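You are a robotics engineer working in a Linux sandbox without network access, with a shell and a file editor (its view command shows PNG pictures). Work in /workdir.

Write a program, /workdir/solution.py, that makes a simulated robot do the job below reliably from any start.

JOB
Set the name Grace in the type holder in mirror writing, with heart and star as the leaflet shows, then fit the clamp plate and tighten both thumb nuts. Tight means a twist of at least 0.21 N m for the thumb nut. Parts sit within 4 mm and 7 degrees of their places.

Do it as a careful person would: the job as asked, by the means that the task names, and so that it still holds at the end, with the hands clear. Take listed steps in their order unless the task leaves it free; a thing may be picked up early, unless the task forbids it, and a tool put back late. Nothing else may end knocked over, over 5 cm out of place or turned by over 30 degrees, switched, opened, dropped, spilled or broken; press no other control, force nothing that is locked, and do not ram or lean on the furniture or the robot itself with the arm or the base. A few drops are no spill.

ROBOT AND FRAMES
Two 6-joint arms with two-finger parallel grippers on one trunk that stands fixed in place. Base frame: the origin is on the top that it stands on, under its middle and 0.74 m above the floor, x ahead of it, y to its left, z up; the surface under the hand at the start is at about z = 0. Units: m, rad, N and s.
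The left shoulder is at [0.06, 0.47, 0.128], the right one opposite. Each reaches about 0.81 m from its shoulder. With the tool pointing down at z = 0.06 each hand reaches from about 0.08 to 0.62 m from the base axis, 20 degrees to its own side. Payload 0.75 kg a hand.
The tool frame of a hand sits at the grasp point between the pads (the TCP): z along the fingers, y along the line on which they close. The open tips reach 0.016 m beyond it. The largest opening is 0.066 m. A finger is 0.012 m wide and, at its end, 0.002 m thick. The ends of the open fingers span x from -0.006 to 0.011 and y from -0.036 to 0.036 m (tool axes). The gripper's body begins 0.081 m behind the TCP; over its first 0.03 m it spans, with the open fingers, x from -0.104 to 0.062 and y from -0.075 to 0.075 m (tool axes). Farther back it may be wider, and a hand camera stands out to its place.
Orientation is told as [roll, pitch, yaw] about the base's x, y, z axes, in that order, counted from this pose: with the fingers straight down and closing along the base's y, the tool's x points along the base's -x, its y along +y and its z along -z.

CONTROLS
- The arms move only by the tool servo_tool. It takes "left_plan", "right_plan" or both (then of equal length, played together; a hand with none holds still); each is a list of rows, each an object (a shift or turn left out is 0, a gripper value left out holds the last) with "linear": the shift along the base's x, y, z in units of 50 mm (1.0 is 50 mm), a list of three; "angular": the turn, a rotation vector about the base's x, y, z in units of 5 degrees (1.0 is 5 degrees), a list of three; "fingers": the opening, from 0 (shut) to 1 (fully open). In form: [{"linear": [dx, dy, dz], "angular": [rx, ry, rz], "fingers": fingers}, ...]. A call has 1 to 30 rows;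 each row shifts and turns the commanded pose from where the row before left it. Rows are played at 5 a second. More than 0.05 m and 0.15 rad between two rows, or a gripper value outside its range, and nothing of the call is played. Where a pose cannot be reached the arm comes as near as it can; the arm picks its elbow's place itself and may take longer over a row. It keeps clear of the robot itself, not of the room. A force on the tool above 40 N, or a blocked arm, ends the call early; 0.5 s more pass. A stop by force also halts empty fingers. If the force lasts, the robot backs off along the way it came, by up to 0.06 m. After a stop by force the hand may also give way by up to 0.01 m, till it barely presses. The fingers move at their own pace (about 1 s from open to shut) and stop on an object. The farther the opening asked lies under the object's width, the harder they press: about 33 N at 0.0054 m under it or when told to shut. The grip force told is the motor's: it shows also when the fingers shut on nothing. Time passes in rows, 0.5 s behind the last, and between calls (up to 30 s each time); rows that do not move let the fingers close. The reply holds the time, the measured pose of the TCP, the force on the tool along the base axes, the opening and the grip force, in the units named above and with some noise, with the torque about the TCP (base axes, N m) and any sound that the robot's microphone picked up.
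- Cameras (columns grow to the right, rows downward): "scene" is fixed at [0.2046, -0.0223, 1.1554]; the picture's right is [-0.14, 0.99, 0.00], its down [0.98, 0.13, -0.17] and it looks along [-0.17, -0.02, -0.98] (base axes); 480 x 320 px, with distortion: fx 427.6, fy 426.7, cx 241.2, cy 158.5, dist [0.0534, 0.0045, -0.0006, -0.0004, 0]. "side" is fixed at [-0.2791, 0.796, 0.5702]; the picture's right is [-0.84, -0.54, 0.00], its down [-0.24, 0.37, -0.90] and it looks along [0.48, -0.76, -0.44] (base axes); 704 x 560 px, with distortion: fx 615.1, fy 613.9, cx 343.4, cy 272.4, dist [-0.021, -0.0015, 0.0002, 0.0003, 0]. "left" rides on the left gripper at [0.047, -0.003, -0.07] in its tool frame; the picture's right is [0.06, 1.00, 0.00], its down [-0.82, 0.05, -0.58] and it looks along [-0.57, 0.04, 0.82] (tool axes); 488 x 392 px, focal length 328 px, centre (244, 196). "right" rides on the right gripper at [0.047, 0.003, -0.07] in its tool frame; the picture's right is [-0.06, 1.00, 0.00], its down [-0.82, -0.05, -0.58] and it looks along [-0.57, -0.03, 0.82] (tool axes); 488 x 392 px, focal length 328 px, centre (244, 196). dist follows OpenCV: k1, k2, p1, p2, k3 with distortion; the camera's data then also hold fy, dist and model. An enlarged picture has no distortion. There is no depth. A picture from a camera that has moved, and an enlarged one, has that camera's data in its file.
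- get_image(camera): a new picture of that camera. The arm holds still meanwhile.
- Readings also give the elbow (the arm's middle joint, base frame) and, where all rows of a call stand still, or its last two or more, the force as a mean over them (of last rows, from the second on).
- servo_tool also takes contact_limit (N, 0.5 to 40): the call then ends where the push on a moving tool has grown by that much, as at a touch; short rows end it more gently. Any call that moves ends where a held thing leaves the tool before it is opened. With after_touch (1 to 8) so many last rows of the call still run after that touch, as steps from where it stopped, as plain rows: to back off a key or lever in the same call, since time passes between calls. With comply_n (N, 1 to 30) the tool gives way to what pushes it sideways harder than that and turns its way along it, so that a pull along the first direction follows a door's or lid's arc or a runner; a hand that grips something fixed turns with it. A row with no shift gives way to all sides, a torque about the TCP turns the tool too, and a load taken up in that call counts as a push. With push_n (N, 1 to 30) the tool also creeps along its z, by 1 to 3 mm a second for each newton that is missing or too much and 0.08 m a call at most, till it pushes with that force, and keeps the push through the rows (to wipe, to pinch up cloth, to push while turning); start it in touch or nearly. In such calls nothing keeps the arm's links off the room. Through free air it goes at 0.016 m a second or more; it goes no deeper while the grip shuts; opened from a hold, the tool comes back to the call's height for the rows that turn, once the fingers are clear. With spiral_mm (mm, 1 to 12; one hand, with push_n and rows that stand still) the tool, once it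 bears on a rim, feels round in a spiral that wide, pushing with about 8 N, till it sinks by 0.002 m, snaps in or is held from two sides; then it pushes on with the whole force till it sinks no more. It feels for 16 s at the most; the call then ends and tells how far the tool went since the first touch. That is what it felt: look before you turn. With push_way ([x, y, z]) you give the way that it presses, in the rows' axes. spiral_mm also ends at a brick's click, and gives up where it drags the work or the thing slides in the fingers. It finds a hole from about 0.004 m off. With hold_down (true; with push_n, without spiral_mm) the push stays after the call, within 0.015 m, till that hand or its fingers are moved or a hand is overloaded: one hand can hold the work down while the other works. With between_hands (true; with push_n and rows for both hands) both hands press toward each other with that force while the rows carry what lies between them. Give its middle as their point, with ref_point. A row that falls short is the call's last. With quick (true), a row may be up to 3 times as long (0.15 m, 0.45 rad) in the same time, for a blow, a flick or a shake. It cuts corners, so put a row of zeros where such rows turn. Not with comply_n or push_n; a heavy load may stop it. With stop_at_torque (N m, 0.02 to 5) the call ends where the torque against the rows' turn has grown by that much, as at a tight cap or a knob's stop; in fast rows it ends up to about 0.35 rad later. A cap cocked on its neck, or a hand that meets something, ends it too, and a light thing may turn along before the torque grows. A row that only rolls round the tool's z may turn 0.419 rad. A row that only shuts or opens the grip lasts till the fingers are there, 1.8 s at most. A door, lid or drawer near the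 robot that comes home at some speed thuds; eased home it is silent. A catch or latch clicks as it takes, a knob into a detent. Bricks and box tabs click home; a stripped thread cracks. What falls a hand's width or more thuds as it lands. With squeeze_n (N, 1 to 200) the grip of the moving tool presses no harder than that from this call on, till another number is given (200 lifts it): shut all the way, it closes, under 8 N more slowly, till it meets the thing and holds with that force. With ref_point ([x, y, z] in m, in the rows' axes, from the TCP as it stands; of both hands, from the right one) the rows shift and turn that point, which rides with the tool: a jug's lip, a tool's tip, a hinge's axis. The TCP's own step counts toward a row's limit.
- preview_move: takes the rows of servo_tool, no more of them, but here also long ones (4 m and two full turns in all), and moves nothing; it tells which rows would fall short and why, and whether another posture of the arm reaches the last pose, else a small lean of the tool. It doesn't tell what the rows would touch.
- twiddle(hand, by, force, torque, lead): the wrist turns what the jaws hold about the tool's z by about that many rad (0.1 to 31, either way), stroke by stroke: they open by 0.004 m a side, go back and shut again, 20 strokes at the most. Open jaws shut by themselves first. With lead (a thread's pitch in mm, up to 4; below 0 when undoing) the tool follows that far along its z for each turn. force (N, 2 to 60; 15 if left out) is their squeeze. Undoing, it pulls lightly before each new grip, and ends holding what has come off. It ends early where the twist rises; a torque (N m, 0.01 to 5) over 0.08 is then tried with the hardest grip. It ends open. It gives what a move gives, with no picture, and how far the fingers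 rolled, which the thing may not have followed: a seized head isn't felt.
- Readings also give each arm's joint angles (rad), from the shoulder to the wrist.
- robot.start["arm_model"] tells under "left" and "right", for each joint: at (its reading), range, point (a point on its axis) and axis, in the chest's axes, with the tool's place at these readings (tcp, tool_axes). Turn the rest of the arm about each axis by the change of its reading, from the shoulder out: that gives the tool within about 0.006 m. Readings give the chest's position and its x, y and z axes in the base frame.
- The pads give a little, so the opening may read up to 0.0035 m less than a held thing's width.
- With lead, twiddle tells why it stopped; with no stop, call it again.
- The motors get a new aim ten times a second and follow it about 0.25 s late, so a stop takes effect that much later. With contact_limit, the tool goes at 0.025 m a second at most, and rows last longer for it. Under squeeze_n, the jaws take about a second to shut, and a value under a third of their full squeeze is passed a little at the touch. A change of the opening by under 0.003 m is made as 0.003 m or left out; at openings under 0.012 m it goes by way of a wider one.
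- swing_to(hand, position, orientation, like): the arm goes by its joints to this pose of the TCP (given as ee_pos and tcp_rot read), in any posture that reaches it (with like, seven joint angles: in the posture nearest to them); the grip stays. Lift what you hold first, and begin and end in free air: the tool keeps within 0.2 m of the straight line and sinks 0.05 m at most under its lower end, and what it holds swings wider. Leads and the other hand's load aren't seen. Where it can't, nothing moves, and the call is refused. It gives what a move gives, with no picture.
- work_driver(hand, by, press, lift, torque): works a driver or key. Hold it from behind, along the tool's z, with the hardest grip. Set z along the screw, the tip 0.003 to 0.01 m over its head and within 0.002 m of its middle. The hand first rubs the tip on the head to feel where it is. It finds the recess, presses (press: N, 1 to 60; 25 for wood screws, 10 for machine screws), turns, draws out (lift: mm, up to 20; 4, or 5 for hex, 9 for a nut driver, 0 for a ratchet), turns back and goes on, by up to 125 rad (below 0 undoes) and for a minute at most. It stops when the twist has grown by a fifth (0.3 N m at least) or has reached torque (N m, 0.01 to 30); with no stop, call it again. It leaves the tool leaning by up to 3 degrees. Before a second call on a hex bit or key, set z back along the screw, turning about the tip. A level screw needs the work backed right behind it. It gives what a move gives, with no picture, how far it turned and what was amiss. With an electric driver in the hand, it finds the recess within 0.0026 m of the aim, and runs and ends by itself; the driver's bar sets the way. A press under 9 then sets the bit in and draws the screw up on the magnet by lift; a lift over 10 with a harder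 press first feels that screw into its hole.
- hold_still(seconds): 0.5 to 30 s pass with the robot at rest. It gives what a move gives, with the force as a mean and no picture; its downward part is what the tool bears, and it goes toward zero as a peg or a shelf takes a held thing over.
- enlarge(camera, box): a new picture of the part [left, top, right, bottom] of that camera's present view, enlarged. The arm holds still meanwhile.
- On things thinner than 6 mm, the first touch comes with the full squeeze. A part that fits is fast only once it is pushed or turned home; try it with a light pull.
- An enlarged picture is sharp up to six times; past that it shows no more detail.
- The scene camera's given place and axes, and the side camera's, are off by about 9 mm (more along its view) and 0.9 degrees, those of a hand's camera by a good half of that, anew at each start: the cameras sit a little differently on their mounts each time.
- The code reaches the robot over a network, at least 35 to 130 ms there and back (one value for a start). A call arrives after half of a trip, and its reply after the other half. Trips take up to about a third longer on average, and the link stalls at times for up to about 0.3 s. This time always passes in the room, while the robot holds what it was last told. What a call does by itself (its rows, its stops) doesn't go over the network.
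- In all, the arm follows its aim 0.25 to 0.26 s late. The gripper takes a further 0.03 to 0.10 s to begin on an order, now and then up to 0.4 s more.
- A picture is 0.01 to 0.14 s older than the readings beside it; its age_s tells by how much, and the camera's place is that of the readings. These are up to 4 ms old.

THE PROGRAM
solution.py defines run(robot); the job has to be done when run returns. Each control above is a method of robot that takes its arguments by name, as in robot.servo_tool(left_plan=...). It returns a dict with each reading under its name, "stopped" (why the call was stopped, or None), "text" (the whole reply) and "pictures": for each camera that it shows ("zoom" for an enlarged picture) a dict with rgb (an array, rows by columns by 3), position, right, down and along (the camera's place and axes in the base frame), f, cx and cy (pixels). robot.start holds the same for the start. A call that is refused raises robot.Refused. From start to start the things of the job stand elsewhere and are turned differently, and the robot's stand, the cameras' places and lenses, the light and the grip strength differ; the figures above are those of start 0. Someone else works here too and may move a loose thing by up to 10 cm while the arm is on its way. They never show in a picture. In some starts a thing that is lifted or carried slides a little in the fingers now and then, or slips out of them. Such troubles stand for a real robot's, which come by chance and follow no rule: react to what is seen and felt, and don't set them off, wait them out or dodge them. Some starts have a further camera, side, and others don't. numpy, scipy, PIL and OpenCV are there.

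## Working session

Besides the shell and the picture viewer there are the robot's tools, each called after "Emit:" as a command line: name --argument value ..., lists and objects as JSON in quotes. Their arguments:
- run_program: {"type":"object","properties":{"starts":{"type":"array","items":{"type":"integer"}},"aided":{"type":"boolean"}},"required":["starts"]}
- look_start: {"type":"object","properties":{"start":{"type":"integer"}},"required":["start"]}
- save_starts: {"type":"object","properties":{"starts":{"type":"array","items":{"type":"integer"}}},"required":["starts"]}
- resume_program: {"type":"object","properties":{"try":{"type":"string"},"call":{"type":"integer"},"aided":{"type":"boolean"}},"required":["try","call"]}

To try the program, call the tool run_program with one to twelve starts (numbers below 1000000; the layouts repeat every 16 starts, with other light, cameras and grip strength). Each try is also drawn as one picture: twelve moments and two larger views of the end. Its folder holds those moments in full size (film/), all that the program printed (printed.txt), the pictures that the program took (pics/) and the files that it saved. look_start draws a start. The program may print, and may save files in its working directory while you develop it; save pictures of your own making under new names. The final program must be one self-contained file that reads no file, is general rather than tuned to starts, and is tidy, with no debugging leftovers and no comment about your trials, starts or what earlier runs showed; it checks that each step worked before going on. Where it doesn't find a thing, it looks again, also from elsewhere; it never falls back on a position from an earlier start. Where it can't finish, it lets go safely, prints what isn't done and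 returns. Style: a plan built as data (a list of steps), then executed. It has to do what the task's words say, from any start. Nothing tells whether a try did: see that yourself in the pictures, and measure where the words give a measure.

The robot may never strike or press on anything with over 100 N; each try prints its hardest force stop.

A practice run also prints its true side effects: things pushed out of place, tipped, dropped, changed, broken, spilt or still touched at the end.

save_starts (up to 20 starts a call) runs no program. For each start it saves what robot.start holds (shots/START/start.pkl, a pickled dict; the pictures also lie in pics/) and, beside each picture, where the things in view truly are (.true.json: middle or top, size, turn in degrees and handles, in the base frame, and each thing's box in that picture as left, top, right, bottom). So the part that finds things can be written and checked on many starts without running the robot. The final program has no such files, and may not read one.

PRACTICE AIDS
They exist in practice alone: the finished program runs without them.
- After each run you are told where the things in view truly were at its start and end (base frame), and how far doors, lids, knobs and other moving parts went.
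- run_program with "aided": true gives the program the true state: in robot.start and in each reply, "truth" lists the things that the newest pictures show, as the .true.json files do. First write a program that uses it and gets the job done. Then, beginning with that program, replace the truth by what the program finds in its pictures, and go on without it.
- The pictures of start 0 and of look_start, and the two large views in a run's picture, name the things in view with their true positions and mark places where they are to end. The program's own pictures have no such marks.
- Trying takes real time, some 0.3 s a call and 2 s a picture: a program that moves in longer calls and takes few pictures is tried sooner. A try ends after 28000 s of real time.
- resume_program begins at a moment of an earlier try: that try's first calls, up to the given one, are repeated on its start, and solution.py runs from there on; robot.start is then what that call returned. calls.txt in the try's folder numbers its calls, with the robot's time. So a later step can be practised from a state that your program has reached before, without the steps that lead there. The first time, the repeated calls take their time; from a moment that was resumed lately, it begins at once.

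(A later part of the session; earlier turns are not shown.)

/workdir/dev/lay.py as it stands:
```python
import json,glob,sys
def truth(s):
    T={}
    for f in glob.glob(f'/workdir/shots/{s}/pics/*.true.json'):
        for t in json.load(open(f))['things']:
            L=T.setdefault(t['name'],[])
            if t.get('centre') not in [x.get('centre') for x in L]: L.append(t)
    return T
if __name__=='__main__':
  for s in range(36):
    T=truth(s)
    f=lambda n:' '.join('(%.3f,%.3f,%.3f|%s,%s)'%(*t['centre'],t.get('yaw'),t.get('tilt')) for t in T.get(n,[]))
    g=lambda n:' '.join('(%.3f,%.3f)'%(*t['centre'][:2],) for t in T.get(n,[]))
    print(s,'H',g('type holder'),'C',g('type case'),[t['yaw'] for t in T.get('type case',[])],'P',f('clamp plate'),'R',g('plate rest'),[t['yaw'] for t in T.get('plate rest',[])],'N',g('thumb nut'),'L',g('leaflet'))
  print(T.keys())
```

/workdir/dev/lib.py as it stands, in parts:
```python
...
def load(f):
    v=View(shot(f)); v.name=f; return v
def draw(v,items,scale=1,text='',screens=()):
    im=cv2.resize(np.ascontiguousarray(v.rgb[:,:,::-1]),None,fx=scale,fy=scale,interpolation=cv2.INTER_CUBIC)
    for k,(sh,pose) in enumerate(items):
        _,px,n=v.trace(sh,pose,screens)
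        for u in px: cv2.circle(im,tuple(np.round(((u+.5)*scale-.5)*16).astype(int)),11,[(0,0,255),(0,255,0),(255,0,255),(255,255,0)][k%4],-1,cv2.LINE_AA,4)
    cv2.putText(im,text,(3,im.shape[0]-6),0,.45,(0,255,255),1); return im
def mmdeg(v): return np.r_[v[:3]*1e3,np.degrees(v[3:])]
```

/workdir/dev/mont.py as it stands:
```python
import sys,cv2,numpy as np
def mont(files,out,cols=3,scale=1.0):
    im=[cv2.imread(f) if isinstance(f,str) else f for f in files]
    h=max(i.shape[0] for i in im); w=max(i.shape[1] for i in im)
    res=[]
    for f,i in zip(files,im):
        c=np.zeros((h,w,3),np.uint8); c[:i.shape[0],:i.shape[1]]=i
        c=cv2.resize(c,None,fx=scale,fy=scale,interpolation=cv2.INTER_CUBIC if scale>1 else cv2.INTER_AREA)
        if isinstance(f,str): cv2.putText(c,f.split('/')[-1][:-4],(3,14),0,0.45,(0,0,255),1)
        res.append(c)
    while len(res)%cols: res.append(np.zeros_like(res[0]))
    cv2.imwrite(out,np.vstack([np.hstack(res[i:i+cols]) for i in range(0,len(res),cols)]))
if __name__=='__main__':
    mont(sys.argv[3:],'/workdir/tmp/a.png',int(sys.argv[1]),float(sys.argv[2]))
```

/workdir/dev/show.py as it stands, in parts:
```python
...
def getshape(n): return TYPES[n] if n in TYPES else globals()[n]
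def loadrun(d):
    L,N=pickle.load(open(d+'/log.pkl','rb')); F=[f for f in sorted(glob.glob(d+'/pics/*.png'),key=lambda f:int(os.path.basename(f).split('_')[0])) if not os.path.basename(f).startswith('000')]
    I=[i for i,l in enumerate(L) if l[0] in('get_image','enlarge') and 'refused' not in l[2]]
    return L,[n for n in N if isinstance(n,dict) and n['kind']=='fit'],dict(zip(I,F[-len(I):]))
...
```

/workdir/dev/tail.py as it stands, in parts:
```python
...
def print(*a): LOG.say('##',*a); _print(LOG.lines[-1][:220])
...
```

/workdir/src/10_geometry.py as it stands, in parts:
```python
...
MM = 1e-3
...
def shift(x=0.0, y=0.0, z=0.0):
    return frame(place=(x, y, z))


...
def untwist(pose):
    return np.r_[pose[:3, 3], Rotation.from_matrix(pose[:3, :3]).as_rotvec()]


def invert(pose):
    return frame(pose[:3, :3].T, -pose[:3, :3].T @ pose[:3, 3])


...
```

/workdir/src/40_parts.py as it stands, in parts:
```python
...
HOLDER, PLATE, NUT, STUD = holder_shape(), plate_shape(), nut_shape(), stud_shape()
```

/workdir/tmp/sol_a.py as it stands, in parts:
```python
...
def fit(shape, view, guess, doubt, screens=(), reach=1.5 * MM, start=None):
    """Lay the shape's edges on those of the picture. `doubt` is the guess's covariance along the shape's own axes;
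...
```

```bash
cd /workdir && cat dev/tail.py dev/resume.py dev/pick.py dev/sub.py build.sh; python3 dev/lay.py; ls runs/032*
```

```text
# ---- dev only
import pickle as _pickle, time as _time, traceback as _tb, base64 as _b64, zlib as _z
np.set_printoptions(precision=2, suppress=True, linewidth=200)
def mmdeg(v): return np.r_[v[:3]*1e3, np.degrees(v[3:])]
class _Log:
    def __init__(s, robot):
        s.r=robot; s.log=[('start',{},s.strip(robot.start))]; s.start=robot.start; s.Refused=robot.Refused; s.notes=[]; s.last=robot.start; s.lines=[]; s.base=globals().get('BASE',0)
    def strip(s, r):
        d=dict(r); d['pictures']={c:{k:v for k,v in p.items() if k!='rgb'} for c,p in r.get('pictures',{}).items()}; return d
    def __getattr__(s, name):
        def f(**k):
            try: r=getattr(s.r,name)(**k)
            except s.Refused as e:
                s.log.append((name,k,{'refused':str(e)})); s.say('REFUSED',name,e); raise
            s.log.append((name,k,s.strip(r)))
            if 'time' in r: s.last=r
            if r.get('stopped') or name=='swing_to' or (name!='preview_move' and 'out of reach' in r.get('text','')) or 'sound' in r.get('text',''): s.say('  !',name,r.get('stopped'),[l for l in r['text'].split('\n') if 'sound' in l or 'rolled' in l])
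            return r
        return f
    def say(s,*a): s.lines.append('%d t%.0f '%(len(s.log)-1,s.last.get('time',0))+' '.join(str(x) for x in a))
    def save(s): _pickle.dump((s.log,s.notes),open('log.pkl','wb')); open('trace.txt','w').write('\n'.join(s.lines)+'\n')
_locate=locate
def locate(shape,view,guess,doubt,screens=()):
    t=_time.process_time(); f=_locate(shape,view,guess,doubt,screens)
    nm=lambda sh:next(k for k,v in {**TYPES,**{k:v for k,v in globals().items() if isinstance(v,Shape)}}.items() if v is sh)
    LOG.notes.append(dict(kind='fit',call=len(LOG.log)-1,shape=nm(shape),guess=guess,doubt=doubt,fit=tuple(f),screens=[(nm(a),b) for a,b in screens],clear=cv2.imencode('.png',view.clear)[1],cpu=_time.process_time()-t))
    return f
def _trace(cls,name,show):
    f=getattr(cls,name)
    def g(self,*a,**k):
        r=f(self,*a,**k); LOG.say(' ',name,*show(self,r,*a)); return r
    setattr(cls,name,g)
def _fits(): return ' '.join('%s%.2f'%(n['shape'][:2],n['fit'][1]) for n in LOG.notes if n['kind']=='fit' and n['call']==len(LOG.log)-1)
_trace(Hands,'go',lambda s,r,arm,anchor,goal,marks:(arm.side[0],anchor,(goal[:3,3]*1e3).round(1),'miss',mmdeg(r).round(1),'F',LOG.last.get(arm.side+'_ft_force'),_fits()))
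_trace(Hands,'pick',lambda s,r,arm,name,*a:(arm.side,name,r,mmdeg(untwist(DOWN@arm.hold)).round(1),arm.opening))
_trace(Hands,'put_down',lambda s,r,arm:(arm.side,))
_trace(Hands,'take_in',lambda s,r,chart,sight:(sorted(s.known),'room %.3f'%s.room,' '.join('%s%.2f'%(r[1][:2],r[0]) for r in sorted(getattr(chart,'readings',[]),key=lambda r:-r[0])[:11])))
_trace(Job,'stroke',lambda s,r,name,*a:(name,r,mmdeg(untwist(s.in_holder(name))).round(1),_fits(),'tool',mmdeg(s.world.errors[s.world.slots['right','tool']]).round(2),'sag',(s.right.sag*1e3).round()))
_trace(Job,'hover',lambda s,r,*a:(_fits(),'rowX',np.array([s.in_holder(n)[0,3]*1e3 for n in s.placed if n in ROW]).round(1)))
_enter=Job.enter
def _e(s,entry,*a): LOG.say('  enter',(entry[:3,3]*1e3).round(1)); return _enter(s,entry,*a)
Job.enter=_e
_trace(Job,'check',lambda s,r,name,goal,*a:(name,mmdeg(gap(goal,s.in_holder(name))).round(1),_fits()))
_trace(Arm,'roll',lambda s,r,a:(round(a/DEG),'T',round(s.torque,2),'F',LOG.last['right_ft_force'],'pos',(s.reading[:3,3]*1e3).round(1),np.degrees(s.reading[:2,2]).round(1),s.opening))
_print=print
def print(*a): LOG.say('##',*a); _print(LOG.lines[-1][:220])
def _state(job): return dict(world=job.world.__dict__,arms=[{k:v for k,v in a.__dict__.items() if k not in('robot','world')} for a in job.arms],job={k:v for k,v in job.__dict__.items() if k not in('robot','world','arms','left','right')})
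_attempt=attempt
def attempt(job,words,action,name):
    LOG.say('STEP',words); LOG.notes.append(dict(kind='state',call=len(LOG.log)-1+LOG.base,step=words,state=_pickle.dumps(_state(job))))
    r=_attempt(job,words,action,name); LOG.save(); return r
if 'STATE' in globals():
    def _init(job,robot):
        S=_pickle.loads(_z.decompress(_b64.b64decode(STATE))); job.robot=robot; job.world=Map(); job.world.__dict__.update(S['world']); job.__dict__.update(S['job'])
        job.arms=job.left,job.right=[Arm.__new__(Arm) for _ in range(2)]
        for a,d in zip(job.arms,S['arms']): a.__dict__.update(d,robot=robot,world=job.world)
    Job.__init__=_init; PLAN=PLAN[([p[0] for p in PLAN]+['clear the hands']).index(STEP):]
if 'UNTIL' in globals(): PLAN=PLAN[:[p[0] for p in PLAN].index(UNTIL)+1]
_run=run
def run(robot):
    global LOG
    LOG=_Log(robot)
    try: _run(LOG)
    except Exception: _print(_tb.format_exc())
    finally:
        LOG.save(); _print('calls',len(LOG.log),'time',LOG.last['time'],'cpu',round(_time.process_time(),1))
# python3 dev/resume.py RUN "step words" ["until words"] [extra files] : build a dev program that starts at that step
import sys,glob,pickle,base64,zlib,os
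d=glob.glob('/workdir/runs/'+sys.argv[1]+'*')[0]; L,N=pickle.load(open(d+'/log.pkl','rb'))
n=[n for n in N if n['kind']=='state' and sys.argv[2] in n['step']][0]
s='\nSTATE=%r\nSTEP=%r\nBASE=%d\n'%(base64.b64encode(zlib.compress(n['state'])).decode(),n['step'],n['call'])
if len(sys.argv)>3 and sys.argv[3]: s+='UNTIL=%r\n'%sys.argv[3]
open('/workdir/tmp/state.py','w').write(s); os.system('/workdir/build.sh dev tmp/state.py '+' '.join(sys.argv[4:])); print('resume',os.path.basename(d),n['call'])
# python3 dev/pick.py RUN scale cols call call ... : overlays of chosen calls (nearest picture at or after)
from lib import *
from show import loadrun,getshape
d=glob.glob('runs/'+sys.argv[1]+'*')[0]; L,N,P=loadrun(d); sc=float(sys.argv[2]); ims=[]
for c in map(int,sys.argv[4:]):
    i=min(k for k in P if k>=c); v=load(P[i]); ns=[n for n in N if n['call']==i]
    if ns: v.clear=cv2.imdecode(ns[0]['clear'],0)
    im=cv2.resize(np.ascontiguousarray(v.rgb[:,:,::-1]),None,fx=sc,fy=sc,interpolation=cv2.INTER_CUBIC)
    if os.environ.get('G'): im=(255*(im/255.)**float(os.environ['G'])).astype(np.uint8)
    for k,n in enumerate(ns*(not os.environ.get('RAW'))):
        f=Fit(*n['fit']); _,px,_=v.trace(getshape(n['shape']),f.pose,[(getshape(s),p) for s,p in n['screens']])
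        for u in px: cv2.circle(im,tuple(np.round(((u+.5)*sc-.5)*16).astype(int)),10,[(0,0,255),(0,255,0),(255,0,255),(255,255,0)][k%4],-1,cv2.LINE_AA,4)
    cv2.putText(im,'%d '%i+' '.join('%s %.2f'%(n['shape'][:5],n['fit'][1]) for n in ns[:5]),(3,im.shape[0]-6),0,.45,(0,255,255),1); ims.append(im)
mont(ims,'tmp/a.png',int(sys.argv[3]),1)
def sub(p,a,b):
    p='/workdir/'+p; s=open(p).read(); assert s.count(a)==1,(p,s.count(a),a); open(p,'w').write(s.replace(a,b))
#!/bin/sh
# ./build.sh            final program;  ./build.sh dev [extra files]   with logging
cd /workdir
if [ "$1" = dev ]; then shift; cat src/*.py "$@" dev/tail.py > solution.py; else cat src/*.py > solution.py; fi
python3 -m py_compile solution.py && wc -l solution.py
0 H  C (0.117,0.207) [-64.0] P (-0.099,-0.104,0.003|4.0,0) R (0.210,-0.270) [-90.0] N (0.219,0.017) (-0.035,-0.212) L (0.361,-0.172)
1 H (0.300,-0.263) C (0.293,0.090) [-94.0] P (0.430,-0.334,0.016|63.0,0) R (0.432,-0.247) [-97.0] N (0.209,-0.381) (0.137,-0.309) L (0.632,-0.190)
2 H (0.300,-0.163) C (0.199,0.176) [-66.0] P (0.436,-0.331,0.011|-69.0,25) R (0.409,-0.288) [-78.0] N (0.225,-0.171) (0.390,-0.143) L (0.628,-0.167)
3 H (0.250,-0.213) C (0.250,0.135) [-118.0] P (0.339,-0.271,0.017|-101.0,0) R (0.339,-0.271) [-101.0] N (0.131,-0.365) (0.423,-0.184) L (0.569,-0.225)
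4 H (0.250,-0.213) C (0.181,0.154) [-83.0] P (0.327,-0.387,0.011|-89.0,25) R (0.360,-0.320) [-90.0] N (0.176,-0.331) (0.374,-0.129) L (0.579,-0.151)
5 H (0.150,-0.213) C (0.220,0.126) [-103.0] P (0.291,-0.335,0.016|-76.0,0) R (0.302,-0.249) [-87.0] N (0.038,-0.320) (0.231,-0.166) L (0.474,-0.148)
6 H (0.250,-0.213) C (0.281,0.114) [-111.0] P (0.354,-0.367,0.016|103.0,17) R (0.333,-0.337) [-97.0] N (0.086,-0.197) (0.424,-0.107) L (0.566,-0.262)
7 H (0.300,-0.263) C (0.275,0.121) [-104.0] P (0.379,-0.292,0.011|87.0,25) R (0.410,-0.370) [-90.0] N (0.203,-0.265) (0.123,-0.281) L (0.592,-0.203)
8 H (0.200,-0.263) C (0.303,0.075) [-86.0] P (0.295,-0.481,0.016|-99.0,0) R (0.291,-0.386) [-86.0] N (0.285,-0.187) (0.085,-0.224) L (0.515,-0.171)
9 H (0.300,-0.263) C (0.218,0.115) [-54.0] P (0.405,-0.259,0.011|-97.0,25) R (0.383,-0.300) [-92.0] N (0.188,-0.453) (0.203,-0.348) L (0.619,-0.259)
10 H (0.300,-0.263) C (0.227,0.113) [-61.0] P (0.410,-0.135,0.003|-85.0,0) R (0.410,-0.370) [-90.0] N (0.148,-0.370) (0.485,-0.223) L (0.641,-0.137)
11 H (0.300,-0.263) C (0.304,0.061) [-74.0] P (0.431,-0.305,0.011|-96.0,25) R (0.410,-0.431) [-79.0] N (0.157,-0.206) (0.385,-0.109) L (0.641,-0.137)
12 H (0.200,-0.263) C (0.225,0.123) [-112.0] P (0.349,-0.218,0.012|80.0,5) R (0.310,-0.370) [-90.0] N (0.103,-0.179) (0.263,-0.166) L (0.544,-0.234)
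13 H (0.300,-0.263) C (0.250,0.071) [-59.0] P (0.433,-0.333,0.016|76.0,0) R (0.454,-0.314) [-91.0] N (0.207,-0.167) (0.204,-0.456) L (0.614,-0.282)
14 H (0.300,-0.263) C (0.228,0.063) [-88.0] P (0.427,-0.072,0.003|95.0,0) R (0.410,-0.370) [-90.0] N (0.122,-0.114) (0.132,-0.359) L (0.627,-0.191)
15 H (0.250,-0.213) C (0.191,0.122) [-54.0] P (0.371,-0.339,0.016|-77.0,6) R (0.380,-0.262) [-97.0] N (0.308,-0.179) (0.168,-0.321) L (0.567,-0.140)
16 H  C (0.117,0.207) [-64.0] P (-0.099,-0.104,0.003|4.0,0) R (0.210,-0.270) [-90.0] N (0.219,0.017) (-0.035,-0.212) L (0.361,-0.172)
17 H (0.300,-0.263) C (0.293,0.090) [-94.0] P (0.430,-0.334,0.016|63.0,0) R (0.432,-0.247) [-97.0] N (0.209,-0.381) (0.137,-0.309) L (0.632,-0.190)
18 H (0.300,-0.163) C (0.199,0.176) [-66.0] P (0.436,-0.331,0.011|-69.0,25) R (0.409,-0.288) [-78.0] N (0.225,-0.171) (0.390,-0.143) L (0.628,-0.167)
19 H (0.250,-0.213) C (0.250,0.135) [-118.0] P (0.339,-0.271,0.017|-101.0,0) R (0.339,-0.271) [-101.0] N (0.131,-0.365) (0.423,-0.184) L (0.569,-0.225)
20 H (0.250,-0.213) C (0.181,0.154) [-83.0] P (0.327,-0.387,0.011|-89.0,25) R (0.360,-0.320) [-90.0] N (0.176,-0.331) (0.374,-0.129) L (0.579,-0.151)
21 H (0.150,-0.213) C (0.220,0.126) [-103.0] P (0.291,-0.335,0.016|-76.0,0) R (0.302,-0.249) [-87.0] N (0.038,-0.320) (0.231,-0.166) L (0.474,-0.148)
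22 H (0.250,-0.213) C (0.281,0.114) [-111.0] P (0.354,-0.367,0.016|103.0,17) R (0.333,-0.337) [-97.0] N (0.086,-0.197) (0.424,-0.107) L (0.566,-0.262)
23 H (0.300,-0.263) C (0.275,0.121) [-104.0] P (0.379,-0.292,0.011|87.0,25) R (0.410,-0.370) [-90.0] N (0.203,-0.265) (0.123,-0.281) L (0.592,-0.203)
24 H (0.200,-0.263) C (0.303,0.075) [-86.0] P (0.295,-0.481,0.016|-99.0,0) R (0.291,-0.386) [-86.0] N (0.285,-0.187) (0.085,-0.224) L (0.515,-0.171)
25 H (0.300,-0.263) C (0.218,0.115) [-54.0] P (0.405,-0.259,0.011|-97.0,25) R (0.383,-0.300) [-92.0] N (0.188,-0.453) (0.203,-0.348) L (0.619,-0.259)
26 H (0.300,-0.263) C (0.227,0.113) [-61.0] P (0.410,-0.135,0.003|-85.0,0) R (0.410,-0.370) [-90.0] N (0.148,-0.370) (0.485,-0.223) L (0.641,-0.137)
27 H (0.300,-0.263) C (0.304,0.061) [-74.0] P (0.431,-0.305,0.011|-96.0,25) R (0.410,-0.431) [-79.0] N (0.157,-0.206) (0.385,-0.109) L (0.641,-0.137)
28 H (0.200,-0.263) C (0.225,0.123) [-112.0] P (0.349,-0.218,0.012|80.0,5) R (0.310,-0.370) [-90.0] N (0.103,-0.179) (0.263,-0.166) L (0.544,-0.234)
29 H (0.300,-0.263) C (0.250,0.071) [-59.0] P (0.433,-0.333,0.016|76.0,0) R (0.454,-0.314) [-91.0] N (0.207,-0.167) (0.204,-0.456) L (0.614,-0.282)
30 H (0.300,-0.263) C (0.228,0.063) [-88.0] P (0.427,-0.072,0.003|95.0,0) R (0.410,-0.370) [-90.0] N (0.122,-0.114) (0.132,-0.359) L (0.627,-0.191)
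31 H (0.250,-0.213) C (0.191,0.122) [-54.0] P (0.371,-0.339,0.016|-77.0,6) R (0.380,-0.262) [-97.0] N (0.308,-0.179) (0.168,-0.321) L (0.567,-0.140)
32 H  C (0.117,0.207) [-64.0] P (-0.099,-0.104,0.003|4.0,0) R (0.210,-0.270) [-90.0] N (0.219,0.017) (-0.035,-0.212) L (0.361,-0.172)
33 H (0.300,-0.263) C (0.293,0.090) [-94.0] P (0.430,-0.334,0.016|63.0,0) R (0.432,-0.247) [-97.0] N (0.209,-0.381) (0.137,-0.309) L (0.632,-0.190)
34 H (0.300,-0.163) C (0.199,0.176) [-66.0] P (0.436,-0.331,0.011|-69.0,25) R (0.409,-0.288) [-78.0] N (0.225,-0.171) (0.390,-0.143) L (0.628,-0.167)
35 H (0.250,-0.213) C (0.250,0.135) [-118.0] P (0.339,-0.271,0.017|-101.0,0) R (0.339,-0.271) [-101.0] N (0.131,-0.365) (0.423,-0.184) L (0.569,-0.225)
dict_keys(['star type', 'letter e type', 'letter c type', 'letter a type', 'letter r type', 'letter g type', 'heart type', 'clamp plate', 'thumb nut', 'letter b type', 'type holder', 'type case', 'letter k type', 'plate rest', 'leaflet'])
runs/032_start69:
calls.txt
film
film.png
log.pkl
pics
printed.txt
solution.py
trace.txt

runs/032_start74:
calls.txt
film
film.png
log.pkl
pics
printed.txt
solution.py
trace.txt

runs/032_start76:
calls.txt
film
film.png
log.pkl
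pics
printed.txt
solution.py
trace.txt
```

```bash
cd /workdir && sed -n 150,185p src/80_job.py; echo ------; head -60 runs/032_start76/trace.txt | cut -c1-230; cat runs/032_start76/printed.txt
```

```text
        if math.dist(pose[:3, 3], arm.pose[:3, 3]) > 20 * MM:
            self.travel(arm, pose)

    def go(self, arm, anchor, goal, marks, **options):
        """Move the load, or the empty tool, to a pose in the anchor's frame, and look. Gives the miss."""
        arm.move(self.world.poses[anchor] @ goal @ invert(arm.hold), **{"pace": SLOW, **options})
        self.watch(arm, marks)
        return gap(goal, invert(self.world.poses[anchor]) @ arm.pose @ arm.hold)

    def steer(self, arm, anchor, goal, marks, xyz, rpy):
        """Go there and correct, till the miss is within so many millimetres and degrees or hardly more."""
        sag = arm.sag
        for tries in range(7):
            miss = self.go(arm, anchor, goal, marks)
            if within(miss / (1 + 0.25 * tries), xyz, rpy):
                return
            if np.linalg.norm(miss[:3]) > 2.5 * MM and (arm.force > FIRM_TOUCH or tries > 3):
                break
        arm.sag = sag
        raise Trouble(f"the {arm.side} hand does not come to rest over {anchor}")

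    def easiest(self, arm, poses):
        """The index of the tool pose, among those in reach, that is easiest on the wrist; None without any."""
        easy = -np.sign(arm.shoulder[1]) * 45 * DEG * (arm.polar(poses[0])[0] > 0.24)
        for index in sorted(range(len(poses)), key=lambda index: abs(arm.polar(poses[index])[5] - easy))[:9]:
            if arm.reaches(*self.route(arm, poses[index])):
                return index
        return None

    # -------------------------------------------------------------- taking and putting down

    def approach(self, arm, name, grasp, marks):
        """Bring the open fingers round a thing, with the tool at `grasp` in its frame."""
        world, grip = self.world, GRIPS[name]
        clear = grip.height - grip.tips + 5 * MM
        looks = [(20 * MM, 110 * MM)] * (arm.doubt(name, world.poses[name] @ grasp) > 8 * MM) + [(0, 45 * MM)]
------
0 t0 STEP find the hand cameras' places
4 t12 STEP set the type star
21 t12   take_in ['A', 'B', 'C', 'E', 'G', 'K', 'R', 'far nut', 'heart', 'holder', 'near nut', 'plate', 'spot', 'star'] room 0.065 he0.95 st0.94 K0.91 G0.89 C0.88 R0.86 B0.84 A0.83 E0.81 he0.61 he0.60
22 t23   pick right star False [  0.   0.   0.   0. 180.   0.] 0.066
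30 t38   go l star [ 1.   0.  44.8] miss [-1.8 -1.2 -1.2 -0.1 -0.3 -0.4] F [-0.3, 0.2, -0.5] st0.78
32 t39   go l star [ 1.   0.  28.3] miss [-1.2 -0.7 -0.7 -0.1 -0.3 -0.2] F [-0.3, 2.1, -0.1] st0.83
34 t40   go l star [ 1.   0.  28.3] miss [-2.4 -0.9 -0.3 -0.1  0.3 -0.3] F [0.1, 3.3, -1.8] st0.83
36 t42   go l star [ 1.   0.  28.3] miss [ 0.1 -0.4 -0.9  0.  -0.1  0.2] F [1.2, -2.2, -0.2] st0.81
39 t44   pick left star True [ -1.2   0.  -27.2   0.    0.2   0.1] 0.0201
47 t57   put_down left
47 t57   pick right star False [  0.   0.   0.   0. 180.   0.] 0.066
47 t57 ## set the type star: star is out of reach where it was put
51 t62   pick right star False [  0.   0.   0.   0. 180.   0.] 0.066
56 t68   go l star [ 1.   0.  44.8] miss [ 0.3 -0.1  0.8 -0.  -0.1 -0.3] F [-0.7, 1.0, -2.5] st0.78
58 t70   go l star [ 1.   0.  28.3] miss [ 0.8  0.2  4.8  0.1 -0.4 -0. ] F [1.7, -2.1, 0.5] st0.74
60 t71   go l star [ 1.   0.  28.3] miss [-1.6 -0.1 -2.  -0.   0.2  0.3] F [-0.6, 1.7, -1.5] st0.76
62 t72   go l star [ 1.   0.  28.3] miss [-1.1 -0.7 -1.2 -0.2  0.1 -0.1] F [0.5, -1.8, -0.2] st0.77
65 t75   pick left star True [  0.2   0.1 -26.9   0.1  -0.4   0.3] 0.0201
73 t86   put_down left
73 t86   pick right star False [  0.   0.   0.   0. 180.   0.] 0.066
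73 t86 ## set the type star: star is out of reach where it was put
77 t91   pick right star False [  0.   0.   0.   0. 180.   0.] 0.066
82 t97   go l star [ 1.   0.  44.8] miss [-2.4 -1.2 -2.5 -0.2  0.2 -0.1] F [-1.0, 3.0, -1.7] st0.76
84 t98   go l star [ 1.   0.  44.8] miss [-0.8 -0.5  1.1 -0.2 -0.1 -0.1] F [-2.4, 3.3, -2.1] st0.79
86 t100   go l star [ 1.   0.  28.3] miss [-1.3 -0.3  2.1  0.1 -0.2 -0.1] F [-0.3, 0.5, -0.3] st0.76
88 t101   go l star [ 1.   0.  28.3] miss [-0.4  0.5  4.2  0.2 -0.3  0.3] F [-3.0, 3.7, -0.6] st0.73
90 t102   go l star [ 1.   0.  28.3] miss [-0.3  0.5 -0.7  0.1 -0.   0.1] F [-0.7, 3.2, -0.7] st0.76
93 t105   pick left star True [ -0.8   0.  -27.1  -0.2   0.2   0.2] 0.0201
101 t117   put_down left
101 t117   pick right star False [  0.   0.   0.   0. 180.   0.] 0.066
101 t117 ## set the type star: star is out of reach where it was put
105 t122   pick right star False [  0.   0.   0.   0. 180.   0.] 0.066
110 t128   go l star [ 1.   0.  44.8] miss [ 0.9 -1.8  0.7 -0.  -0.  -0. ] F [3.0, -4.0, 0.1] st0.78
112 t129   go l star [ 1.   0.  28.3] miss [-0.8  0.4  0.7  0.   0.  -0.1] F [-1.0, 0.3, 0.0] st0.73
115 t132   pick left star True [ -0.1   0.  -28.9  -0.1  -0.2   0.4] 0.0201
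123 t143   put_down left
123 t143   pick right star False [  0.   0.   0.   0. 180.   0.] 0.066
123 t143 ## set the type star: star is out of reach where it was put
127 t147   pick right star False [  0.   0.   0.   0. 180.   0.] 0.066
130 t152 ## set the type star: star is not where it was
130 t152 STEP clear the hands
132 t158 ## Not done: set the type star; set the type E; set the type C; set the type A; set the type R; set the type G; measure the gap that is left; set the type heart; measure the row; fit the clamp plate; screw on the far nut;
47 t57 ## set the type star: star is out of reach where it was put
73 t86 ## set the type star: star is out of reach where it was put
101 t117 ## set the type star: star is out of reach where it was put
123 t143 ## set the type star: star is out of reach where it was put
130 t152 ## set the type star: star is not where it was
132 t158 ## Not done: set the type star; set the type E; set the type C; set the type A; set the type R; set the type G; measure the gap that is left; set the type heart; measure the row; fit the clamp plate; screw on th
calls 133 time 158.4 cpu 8.1
```

```bash
cd /workdir && head -70 runs/032_start74/trace.txt | cut -c1-200; cat runs/032_start74/printed.txt; cat runs/032_start69/printed.txt; grep -c . runs/032_start69/calls.txt; ls runs/032_start69/pics | wc -l
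```

```text
0 t0 STEP find the hand cameras' places
4 t12 STEP set the type star
24 t12   take_in ['A', 'B', 'C', 'E', 'G', 'K', 'R', 'far nut', 'heart', 'holder', 'near nut', 'plate', 'spot', 'star'] room 0.065 st0.95 A0.95 he0.95 K0.92 B0.91 G0.90 C0.89 E0.89 R0.86 st0.59 he0.57
33 t39   go r star [-1.  -0.  44.8] miss [-4.2 -1.   6.3  0.6  0.7  0. ] F [0.4, 2.1, 0.4] st0.77
35 t40   go r star [-1.  -0.  44.8] miss [ 1.2  0.3 -1.4 -0.3 -0.3  0.1] F [0.1, 1.6, -0.7] st0.69
37 t42   go r star [-1.  -0.  28.3] miss [ 1.6 -0.3  1.8 -0.3 -0.2  0.1] F [-0.3, -1.7, -0.4] st0.67
39 t43   go r star [-1.  -0.  28.3] miss [ 1.3 -0.2  0.1 -0.3 -0.1  0.1] F [-1.6, -3.2, -1.5] st0.71
42 t46   pick right star True [  -0.3   -0.   -28.3    0.4   -0.4 -179.9] 0.0202
44 t49   hover st0.82 HO0.66 rowX []
46 t51   go r holder [-44.3   0.   21. ] miss [-0.4  1.1  5.6  0.3  0.5 -0. ] F [0.0, -0.7, -2.8] st0.82 HO0.66
48 t52   go r holder [-44.3   0.   21. ] miss [ 0.2  1.1  1.9 -0.   0.3  0. ] F [1.1, 2.0, -0.3] st0.83 HO0.66
50 t54   go r holder [-46.3   0.    7. ] miss [-0.6  2.2  0.4  0.   0.1 -0.1] F [0.4, 2.5, -1.0] st0.84 HO0.72
52 t55   go r holder [-46.3   0.    7. ] miss [ 0.9  1.1 -1.8 -0.1 -0.  -0.1] F [0.5, 0.7, -2.1] st0.82 HO0.70
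52 t55   enter [-50.3   0.    0. ]
54 t56   go r holder [-50.3   0.    2. ] miss [ 2.  -0.1  0.7 -0.2 -0.1 -0.1] F [0.0, -0.4, -1.8] st0.80 st0.81 HO0.70
56 t58   go r holder [-50.3   0.    2. ] miss [ 0.4 -0.2  0.7  0.   0.2 -0. ] F [-0.7, -0.6, -1.1] st0.79 st0.79 HO0.65
58 t59   go r holder [-50.3   0.   -4.7] miss [-0.5  0.5  6.5 -0.1  0.7 -0.1] F [-0.6, -0.3, 8.4] st0.79 st0.80 HO0.67
60 t61   go r holder [-50.3   0.    2. ] miss [ 2.2 -0.2 -0.5 -0.4 -0.1 -0. ] F [-1.1, -1.1, -0.3] st0.80 st0.80 HO0.69
62 t62   go r holder [-50.3   0.    2. ] miss [ 1.8 -0.  -0.2 -0.3 -0.  -0.1] F [-2.1, -3.1, -2.4] st0.80 HO0.69
64 t63   go r holder [-50.3   0.    2. ] miss [ 1.6  0.4 -0.1 -0.2 -0.  -0.1] F [-0.5, -1.4, 3.5] st0.80 st0.80 HO0.73
66 t65   go r holder [-50.3   0.   -4.7] miss [2.1 0.7 6.  0.2 0.1 0.1] F [-3.0, -6.6, 11.7] st0.80 HO0.68
68 t66   go r holder [-49.1   0.    2. ] miss [ 0.4  0.4 -0.6  0.1  0.3  0.1] F [1.3, 1.3, -1.4] st0.79 st0.80 HO0.67
70 t68   go r holder [-49.1   0.   -4.7] miss [0.5 0.5 5.9 0.4 0.3 0. ] F [-2.2, -4.5, 8.7] st0.82 HO0.59
72 t69   go r holder [-51.5   0.    2. ] miss [ 2.4  0.1 -0.3  0.2  0.1 -0.1] F [-1.4, -4.6, 0.5] st0.79 st0.80 HO0.70
74 t71   go r holder [-51.5   0.    2. ] miss [-1.2 -1.  -0.1 -0.   0.1  0.2] F [-0.9, -1.2, -1.4] st0.79 st0.79 HO0.73
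76 t72   go r holder [-51.5   0.    2. ] miss [-1.2 -0.1  0.5  0.   0.3  0. ] F [-0.2, -0.2, -1.6] st0.79 st0.79 HO0.68
78 t74   go r holder [-51.5   0.   -4.7] miss [-2.2  0.6  6.6  0.2  1.   0.1] F [0.1, 2.0, 9.5] st0.80 st0.82 HO0.67
80 t75   go r holder [-50.3  -0.4   2. ] miss [-0.7 -0.7  0.2 -0.3  0.2  0.1] F [0.9, 2.2, 0.2] st0.79 st0.79 HO0.72
82 t76   go r holder [-50.3  -0.4   2. ] miss [ 0.1  0.3  0.1 -0.   0.   0.1] F [1.5, 0.4, -1.7] st0.80 st0.81 HO0.69
84 t78   go r holder [-50.3  -0.4  -4.7] miss [-0.6  0.7  6.5  0.1  0.6  0. ] F [-0.4, -2.0, 3.9] st0.79 st0.81 HO0.67
86 t79   go r holder [-50.3   0.4   2. ] miss [ 0.8 -1.   0.1 -0.1  0.3  0.1] F [-1.2, -1.9, -1.3] st0.79 st0.79 HO0.69
88 t81   go r holder [-50.3   0.4   2. ] miss [ 0.7  0.1  0.9  0.   0.3 -0.2] F [-2.8, -2.3, -1.7] st0.80 st0.81 HO0.75
90 t82   go r holder [-50.3   0.4  -4.7] miss [-1.2  0.8  6.4  0.4  0.8  0.2] F [-2.5, -0.9, 3.6] st0.81 HO0.66
92 t84   go r holder [-50.3   0.    2. ] miss [ 0.7 -0.6  0.2 -0.1  0.3  0.3] F [-1.8, -1.2, -1.4] st0.83 HO0.72
94 t85   go r holder [-50.3   0.    2. ] miss [ 1.   0.3 -0.1 -0.1  0.1 -0.3] F [-2.8, -2.0, -1.0] st0.82 HO0.69
96 t87   go r holder [-50.3   0.   -4.7] miss [ 1.4  1.   6.   0.1 -0.1 -0.4] F [-6.6, -8.9, 7.9] st0.82 HO0.66
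98 t88   go r holder [-49.1  -0.4   2. ] miss [ 0.4  0.2 -0.4 -0.1 -0.1 -0.2] F [0.4, 0.3, 0.4] st0.81 HO0.68
100 t90   go r holder [-49.1  -0.4  -4.7] miss [ 0.4  1.3  5.7  0.3  0.  -0.2] F [-0.7, -3.2, 11.6] st0.81 HO0.64
102 t91   go r holder [-51.5   0.4   2. ] miss [ 2.6  0.8 -0.  -0.2 -0.1 -0.4] F [-1.7, -4.4, 2.0] st0.79 st0.81 HO0.63
104 t92   go r holder [-51.5   0.4   2. ] miss [ 2.3  1.2  0.   0.1 -0.2 -0.4] F [-0.8, -4.9, 0.7] st0.82 HO0.67
106 t94   go r holder [-51.5   0.4   2. ] miss [-2.7 -0.4 -0.1  0.   0.6  0.2] F [-0.3, -0.6, -1.5] st0.80 st0.81 HO0.73
108 t95   go r holder [-51.5   0.4   2. ] miss [-1.   0.4  0.1  0.1  0.4  0.1] F [0.8, 1.4, -1.5] st0.79 st0.81 HO0.66
110 t97   go r holder [-51.5   0.4  -4.7] miss [-2.   1.2  6.6  0.4  0.7 -0.1] F [-1.0, -0.1, 10.8] st0.81 HO0.64
112 t98   go r holder [-51.5  -0.4   2. ] miss [-1.1  1.   0.   0.1  0.5 -0. ] F [0.2, 1.5, -2.1] st0.79 st0.81 HO0.66
114 t99   go r holder [-51.5  -0.4   2. ] miss [ 0.2  0.1  0.1 -0.1  0.1  0.1] F [0.3, 1.8, -0.7] st0.79 st0.81 HO0.68
116 t101   go r holder [-51.5  -0.4  -4.7] miss [-0.7  0.8  6.5  0.4  0.6 -0.2] F [-0.1, 0.7, 8.9] st0.80 st0.80 HO0.70
118 t102   go r holder [-49.1   0.4   2. ] miss [-0.1  1.2 -0.1  0.1  0.4  0. ] F [1.7, 2.8, -0.8] st0.81 HO0.66
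120 t104   go r holder [-49.1   0.4   2. ] miss [ 2.1  0.2  0.1 -0.2 -0.2  0.1] F [1.4, 1.3, -0.5] st0.78 st0.78 HO0.65
122 t105   go r holder [-49.1   0.4   2. ] miss [ 0.9  0.6 -0.1  0.   0.1  0. ] F [0.9, 2.3, -0.5] st0.80 HO0.64
124 t107   go r holder [-49.1   0.4  -4.7] miss [ 1.   0.4  5.7  0.1  0.3 -0.2] F [-0.4, -2.9, 2.7] st0.79 st0.81 HO0.65
126 t108   go r holder [-50.3   0.    2. ] miss [ 0.7 -1.2  1.1 -0.1  0.   0.3] F [-0.2, -0.5, -0.9] st0.80 st0.81 HO0.69
128 t109   go r holder [-50.3   0.    2. ] miss [ 0.4 -0.1  1.1  0.   0.2  0.1] F [0.1, 0.5, -0.7] st0.81 HO0.68
130 t111   go r holder [-50.3   0.   -4.7] miss [-0.8  0.6  6.3  0.3  0.8  0.1] F [-1.1, 0.4, 9.8] st0.81 HO0.69
130 t111 ## set the type star: star does not go in
135 t117   hover st0.83 HO0.71 rowX []
137 t118   go r holder [-44.3   0.   21. ] miss [ 2.1  0.7  1.   0.1 -0.  -0.2] F [-0.9, -1.7, -1.3] st0.84 HO0.65
139 t119   go r holder [-44.3   0.   21. ] miss [ 0.4  0.1  1.2  0.   0.1 -0.1] F [-1.5, -2.5, -2.3] st0.83 HO0.65
141 t121   go r holder [-46.3   0.    7. ] miss [-0.8 -1.4  0.3  0.1  0.2 -0.1] F [0.7, 1.4, -0.7] st0.81 HO0.69
141 t121   enter [-50.3   0.    0. ]
143 t122   go r holder [-50.3   0.    2. ] miss [ 0.3  0.1  0.8 -0.   0.2 -0.1] F [-0.7, -2.3, -0.5] st0.82 HO0.71
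145 t124   go r holder [-50.3   0.   -4.7] miss [-0.7  1.2  6.3  0.4  0.5  0.2] F [0.2, -0.9, 6.5] st0.81 HO0.66
147 t126   go r holder [-50.3   0.    2. ] miss [ 1.3 -0.4 -0.  -0.1 -0.   0.3] F [-1.2, -1.1, -0.3] st0.80 HO0.73
149 t127   go r holder [-50.3   0.    2. ] miss [ 0.6 -0.3  0.  -0.2  0.2 -0.1] F [1.6, -1.4, -1.0] st0.81 HO0.71
151 t128   go r holder [-50.3   0.   -4.7] miss [-1.3  1.6  6.4  0.3  0.6 -0.3] F [-0.4, -1.5, 10.6] st0.81 HO0.67
153 t130   go r holder [-49.1   0.    2. ] miss [ 0.3 -0.2  0.1  0.  -0.   0.1] F [0.4, 0.0, -0.8] st0.81 HO0.67
155 t131   go r holder [-49.1   0.   -4.7] miss [-1.6  1.   6.5  0.4  0.9  0.2] F [0.7, 0.3, 10.0] st0.81 HO0.66
157 t133   go r holder [-51.5   0.    2. ] miss [ 1.4 -0.6  1.1 -0.2  0.4  0.2] F [-1.8, -3.0, -1.6] st0.80 HO0.70
159 t134   go r holder [-51.5   0.    2. ] miss [ 0.2  0.1  0.1 -0.   0.1  0. ] F [-1.5, -1.4, -1.1] st0.81 HO0.69
161 t136   go r holder [-51.5   0.   -4.7] miss [-1.9  0.7  4.9 -0.1  2.9 -0.3] F [0.4, 0.9, 6.5] st0.80 HO0.70
163 t137   go r holder [-50.3  -0.4   2. ] miss [ 0.6 -0.  -1.  -0.1  0.5  0. ] F [0.1, 0.4, -0.3] st0.78 st0.78 HO0.68
130 t111 ## set the type star: star does not go in
209 t171 ## set the type star: star does not go in
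298 t240 ## set the type star: star does not sit right
342 t277 ## set the type star: star does not sit right
430 t346 ## set the type star: star does not go in
440 t363 ## Not done: set the type star; set the type E; set the type C; set the type A; set the type R; set the type G; measure the gap that is left; set the type heart; measure the row; fit the clamp plate; screw on th
calls 441 time 363.1 cpu 20.6
845 t950 ## Done.
calls 846 time 950.0 cpu 36.1
845
624
```

```bash
cd /workdir && cat dev/lib.py dev/show.py dev/refit.py dev/s3.py; grep -E "hover|STEP|check|##" runs/032_start69/trace.txt | cut -c1-200
```

```text
import sys,os,glob,json,pickle,time
sys.path.insert(0,'/workdir/dev')
for _f in sorted(glob.glob('/workdir/src/*.py')): exec(compile(open(_f).read(),_f,'exec'))
from mont import mont
np.set_printoptions(precision=2,suppress=True,linewidth=200)
def shot(f):
    j=json.load(open(f[:-4]+'.json')); j['rgb']=np.ascontiguousarray(cv2.imread(f)[:,:,::-1]); return j
def load(f):
    v=View(shot(f)); v.name=f; return v
def draw(v,items,scale=1,text='',screens=()):
    im=cv2.resize(np.ascontiguousarray(v.rgb[:,:,::-1]),None,fx=scale,fy=scale,interpolation=cv2.INTER_CUBIC)
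    for k,(sh,pose) in enumerate(items):
        _,px,n=v.trace(sh,pose,screens)
        for u in px: cv2.circle(im,tuple(np.round(((u+.5)*scale-.5)*16).astype(int)),11,[(0,0,255),(0,255,0),(255,0,255),(255,255,0)][k%4],-1,cv2.LINE_AA,4)
    cv2.putText(im,text,(3,im.shape[0]-6),0,.45,(0,255,255),1); return im
def mmdeg(v): return np.r_[v[:3]*1e3,np.degrees(v[3:])]
# python3 dev/show.py RUN [first last [scale cols]] : list fits; overlay pictures
from lib import *
def getshape(n): return TYPES[n] if n in TYPES else globals()[n]
def loadrun(d):
    L,N=pickle.load(open(d+'/log.pkl','rb')); F=[f for f in sorted(glob.glob(d+'/pics/*.png'),key=lambda f:int(os.path.basename(f).split('_')[0])) if not os.path.basename(f).startswith('000')]
    I=[i for i,l in enumerate(L) if l[0] in('get_image','enlarge') and 'refused' not in l[2]]
    return L,[n for n in N if isinstance(n,dict) and n['kind']=='fit'],dict(zip(I,F[-len(I):]))
if __name__=='__main__':
    d=glob.glob('runs/'+sys.argv[1]+'*')[0]; L,N,P=loadrun(d); a,b=(int(sys.argv[2]),int(sys.argv[3])) if len(sys.argv)>3 else (0,9999)
    sc=float(sys.argv[4]) if len(sys.argv)>4 else 1; cols=int(sys.argv[5]) if len(sys.argv)>5 else 4; ims=[]
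    for i in sorted(P):
        if not a<=i<=b: continue
        v=load(P[i]); ns=[n for n in N if n['call']==i]
        if ns: v.clear=cv2.imdecode(ns[0]['clear'],0)
        im=cv2.resize(np.ascontiguousarray(v.rgb[:,:,::-1]),None,fx=sc,fy=sc,interpolation=cv2.INTER_CUBIC)
        for k,n in enumerate(ns):
            f=Fit(*n['fit']); print(i,n['shape'],round(f.share,2),f.count,mmdeg(untwist(invert(n['guess'])@f.pose)),'sig',mmdeg(np.sqrt(np.diag(n['doubt']))).round(1),round(n['cpu'],1))
            _,px,_=v.trace(getshape(n['shape']),f.pose,[(getshape(s),p) for s,p in n['screens']])
            for u in px: cv2.circle(im,tuple(np.round(((u+.5)*sc-.5)*16).astype(int)),10,[(0,0,255),(0,255,0),(255,0,255),(255,255,0)][k%4],-1,cv2.LINE_AA,4)
        cv2.putText(im,'%d '%i+' '.join('%s %.2f'%(n['shape'],n['fit'][1]) for n in ns[:5]),(3,im.shape[0]-6),0,.45,(0,255,255),1); ims.append(im)
    if ims: mont(ims[:16],'tmp/a.png',cols,1)
# python3 dev/refit.py RUN SHAPE : repeat the logged fits with the present models
from lib import *
from show import loadrun,getshape
L,N,P=loadrun(glob.glob('runs/'+sys.argv[1]+'*')[0])
for n in N:
    if n['shape']!=sys.argv[2]: continue
    v=load(P[n['call']]); v.clear=cv2.imdecode(n['clear'],0)
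    f=locate(getshape(n['shape']),v,n['guess'],n['doubt'],[(getshape(s),p) for s,p in n['screens']]); print(n['call'],round(n['fit'][1],2),round(f.share,2),f.count,mmdeg(untwist(invert(n['fit'][0])@f.pose)))
# survey on stored mosaics: python3 dev/s3.py RUNGLOB
from lib import *
from lay import truth
NAMES={'star type':'star','heart type':'heart',**{f'letter {c.lower()} type':c for c in 'ABCEGKR'}}
ims=[]
for d in sorted(sum([glob.glob('runs/'+a+'*') for a in sys.argv[1:]],[])):
    s=int(d.split('start')[1])%16
    F=sorted(glob.glob(d+'/pics/*zoom*.png')); n=[int(os.path.basename(f).split('_')[0]) for f in F]
    F=[f for k,f in enumerate(F) if n[k]-n[0]==k]
    if not F: continue
    V=[load(f) for f in F]; t0=time.time(); ch=Chart(V,V[0].told)
    T=truth(s); T.setdefault('type holder',[dict(centre=(.1,-.1625,0),yaw=-90)])
    H,P,N,Ty=ch.holders(),ch.plates(),ch.nuts(),ch.types(); spot,room=ch.free_spot([np.array([.06,y,0]) for y in(.47,-.47)])
    def err(p,t,dy=0,m=360): return np.r_[(p[:2,3]-t['centre'][:2]-(0,dy))*1e3,(yaw_of(p)/DEG-t['yaw']+m/2)%m-m/2].round().astype(int)
    def sc(k,yaws): 
        b=np.max([np.prod([ch.share(*a,y) for a in SKETCHES[k]],0) for y in yaws],0); o=[]
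        for _ in range(4): _,v,_,c=cv2.minMaxLoc(b); o.append(round(v,2)); cv2.circle(b,c,8 if k=='nut' else 30,0,-1)
        return o
    print(d,len(V),'cpu %.1f'%(time.time()-t0),'H',[err(p,T['type holder'][0],.0625) for p in H],sc('holder',np.arange(90)*4*DEG)[:2],'P',[err(p,T['clamp plate'][0],0,180) for p in P],sc('plate',np.arange(90)*2*DEG)[:2],'N',[min((err(p,t)[:2] for t in T['thumb nut']),key=np.linalg.norm) for p in N],sc('nut',[0]),'spot',spot[:2,3],round(room,3))
    E={NAMES[k]:err(Ty[NAMES[k]],T[k][0]) if NAMES[k] in Ty else None for k in NAMES if k in T}; m=np.median([e for e in E.values() if e is not None],0)
    print('   types',m,'odd',{k:e for k,e in E.items() if e is None or abs(e-m).max()>5},'z',{round(p[2,3],3) for p in Ty.values()},' '.join('%s%.2f'%(r[1][:2],r[0]) for r in sorted(ch.readings,key=lambda r:-r[0])[:12]))
    im=cv2.resize(ch.image,None,fx=.4,fy=.4,interpolation=cv2.INTER_AREA)[:,:,::-1].astype(np.uint8).copy()
    k=cv2.resize(sum(ch.kinds[a][...,None]*np.array(c) for a,c in dict(table=(90,90,90),wood=(0,120,200),red=(0,0,255),teal=(160,255,0),blue=(255,0,0)).items()).clip(0,255).astype(np.uint8),im.shape[1::-1],interpolation=0)
    for p in H+P+N+list(Ty.values())+[spot]:
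        u=((p[:2,3]-CHART[:2,3])/FINE*.4+np.array(im.shape[1::-1])/2); cv2.circle(im,tuple(u.astype(int)),5,(0,255,0) if p is not spot else (255,0,255),1); cv2.line(im,tuple(u.astype(int)),tuple((u+p[:2,0]*14).astype(int)),(0,0,255),1)
    ims+=[np.ascontiguousarray(np.rot90(x)[:,::-1]) for x in (im,k)]
mont(ims[:12],'tmp/a.png',3 if len(ims)>8 else 4 if len(ims)>4 else 2,1 if len(ims)<=4 else .72)
0 t0 STEP find the hand cameras' places
4 t12 STEP set the type star
57 t68   hover st0.87 HO0.86 rowX []
77 t83   check star [-1.3  0.8 -0.6  0.4 -0.   0. ] st0.83
77 t83 STEP set the type E
113 t127   hover E0.93 HO0.84 st0.96 rowX [-54.6]
133 t142   check E [ 0.6  0.6 -0.8  0.4  0.  -0. ] E0.79
133 t142 STEP set the type C
173 t188   hover C0.88 HO0.85 st0.96 E0.00 rowX [-54.  -36.2]
193 t203   check C [ 0.4  0.8 -1.   0.3  0.   0.1] C0.81
193 t203 STEP set the type A
233 t248   hover A0.82 HO0.84 E0.89 C0.72 rowX [-53.9 -36.2 -20.1]
255 t265   check A [ 0.4  0.8 -0.9  0.1  0.1  0.1] A0.80
255 t265 STEP set the type R
289 t307   hover R0.90 HO0.86 C0.95 A0.00 rowX [-54.2 -36.6 -20.4  -2.6]
309 t322   check R [-0.8  0.9 -1.3  0.4 -0.2  0.2] R0.83
309 t322 STEP set the type G
345 t365   hover G0.90 HO0.86 A0.96 R0.00 rowX [-54.8 -37.3 -21.1  -3.6  14.8]
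363 t379   check G [-0.   0.2 -1.4  0.3 -0.3 -0.1] G0.83
363 t379 STEP measure the gap that is left
365 t383   hover st0.80 E0.79 C0.85 A0.79 R0.88 G0.91 HO0.93 rowX [-54.8 -37.1 -21.   -3.6  14.8  33.1]
367 t386   hover st0.99 E0.81 C0.82 A0.67 R0.74 G0.90 HO0.93 rowX [-54.7 -37.  -20.9  -3.4  15.   33.2]
367 t386 STEP set the type heart
399 t427   hover he0.82 HO0.87 R0.92 G0.00 rowX [-55.  -37.3 -21.2  -3.8  14.6  32.9]
419 t442   check heart [-1.3 -0.1 -1.2  0.1  1.4  0.4] he0.75
419 t442 STEP measure the row
421 t447   hover st0.95 E0.76 C0.75 A0.79 R0.90 G0.87 he0.95 HO0.91 rowX [-55.1 -37.3 -21.2  -3.8  14.5  32.8  51.6]
423 t449   hover st0.99 E0.83 C0.82 A0.70 R0.80 G0.82 he0.96 HO0.91 rowX [-55.  -37.2 -21.2  -3.7  14.6  32.8  51.7]
423 t449 STEP fit the clamp plate
437 t469   hover PL0.83 st0.97 E0.92 C0.89 A0.95 R0.89 rowX [-55.  -37.2 -21.2  -3.7  14.6  32.8  51.7]
459 t486   check plate [ 0.3  0.8  0.7 -0.1 -0.5  0.1] PL0.97
459 t486 STEP screw on the far nut
473 t502   hover NU0.99 st0.85 E0.90 PL0.74 rowX [-55.1 -37.1 -21.2  -3.7  14.6  32.8  51.7]
632 t684 STEP screw on the near nut
668 t732   hover NU1.00 he0.83 G0.85 PL0.73 rowX [-54.6 -36.6 -20.8  -3.2  15.1  33.2  52. ]
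802 t903 STEP tighten the far nut
804 t906   hover st0.85 E0.92 PL0.95 rowX [-54.6 -36.6 -20.7  -3.2  15.1  33.2  52.1]
822 t923 STEP tighten the near nut
824 t927   hover he0.73 G0.90 PL0.94 rowX [-54.6 -36.6 -20.7  -3.2  15.1  33.2  52.1]
843 t945 STEP clear the hands
845 t950 ## Done.
```

```bash
cd /workdir && cat > dev/h1.py <<'E'
# python3 dev/h1.py RUN call : holder fits from starts along X
from lib import *
from show import loadrun,getshape
L,N,P=loadrun(glob.glob('runs/'+sys.argv[1]+'*')[0]); c=int(sys.argv[2])
for n in N:
    if n['shape']!='HOLDER' or n['call']!=c: continue
    v=load(P[c]); v.clear=cv2.imdecode(n['clear'],0); sc=[(getshape(s),p) for s,p in n['screens']]
    print('sig',mmdeg(np.sqrt(np.diag(n['doubt']))),'fit-guess',mmdeg(untwist(invert(n['guess'])@n['fit'][0])),n['fit'][1:3])
    ims=[draw(v,[(HOLDER,n['fit'][0])],2,'',sc)]; best=None
    for x in range(-12,13,3):
        f=fit(HOLDER,v,n['guess'],n['doubt'],sc,3.75*MM,n['fit'][0]@shift(x*MM)); print(x,round(f.share,2),f.count,mmdeg(untwist(invert(n['fit'][0])@f.pose)))
        if best is None or f.count>best.count: best=f
    ims.append(draw(v,[(HOLDER,best.pose)],2,'',sc)); mont(ims,'tmp/a.png',2,1)
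E
python3 dev/h1.py 032_start74 44
```

```text
sig [5.32 6.15 1.52 0.42 0.43 2.91] fit-guess [ 1.78 -0.27 -0.46  0.11 -0.07  0.05] (0.6621621621621622, 98)
-12 0.64 96 [-7.87 -0.13  1.32 -0.03  0.16  0.34]
-9 0.63 95 [-7.91 -0.13  1.29 -0.04  0.16  0.32]
-6 0.64 96 [-7.89 -0.13  1.3  -0.03  0.16  0.33]
-3 0.68 100 [-3.92 -0.13  1.25 -0.06  0.11  0.24]
0 0.83 121 [ 4.36  0.23 -0.37  0.09  0.04  0.31]
3 0.81 118 [ 4.27  0.28 -0.51  0.09  0.05  0.36]
6 0.79 116 [ 4.33  0.24 -0.41  0.09  0.04  0.33]
9 0.83 121 [ 4.42  0.23 -0.33  0.08  0.05  0.34]
12 0.81 118 [ 4.34  0.26 -0.43  0.09  0.05  0.35]
```

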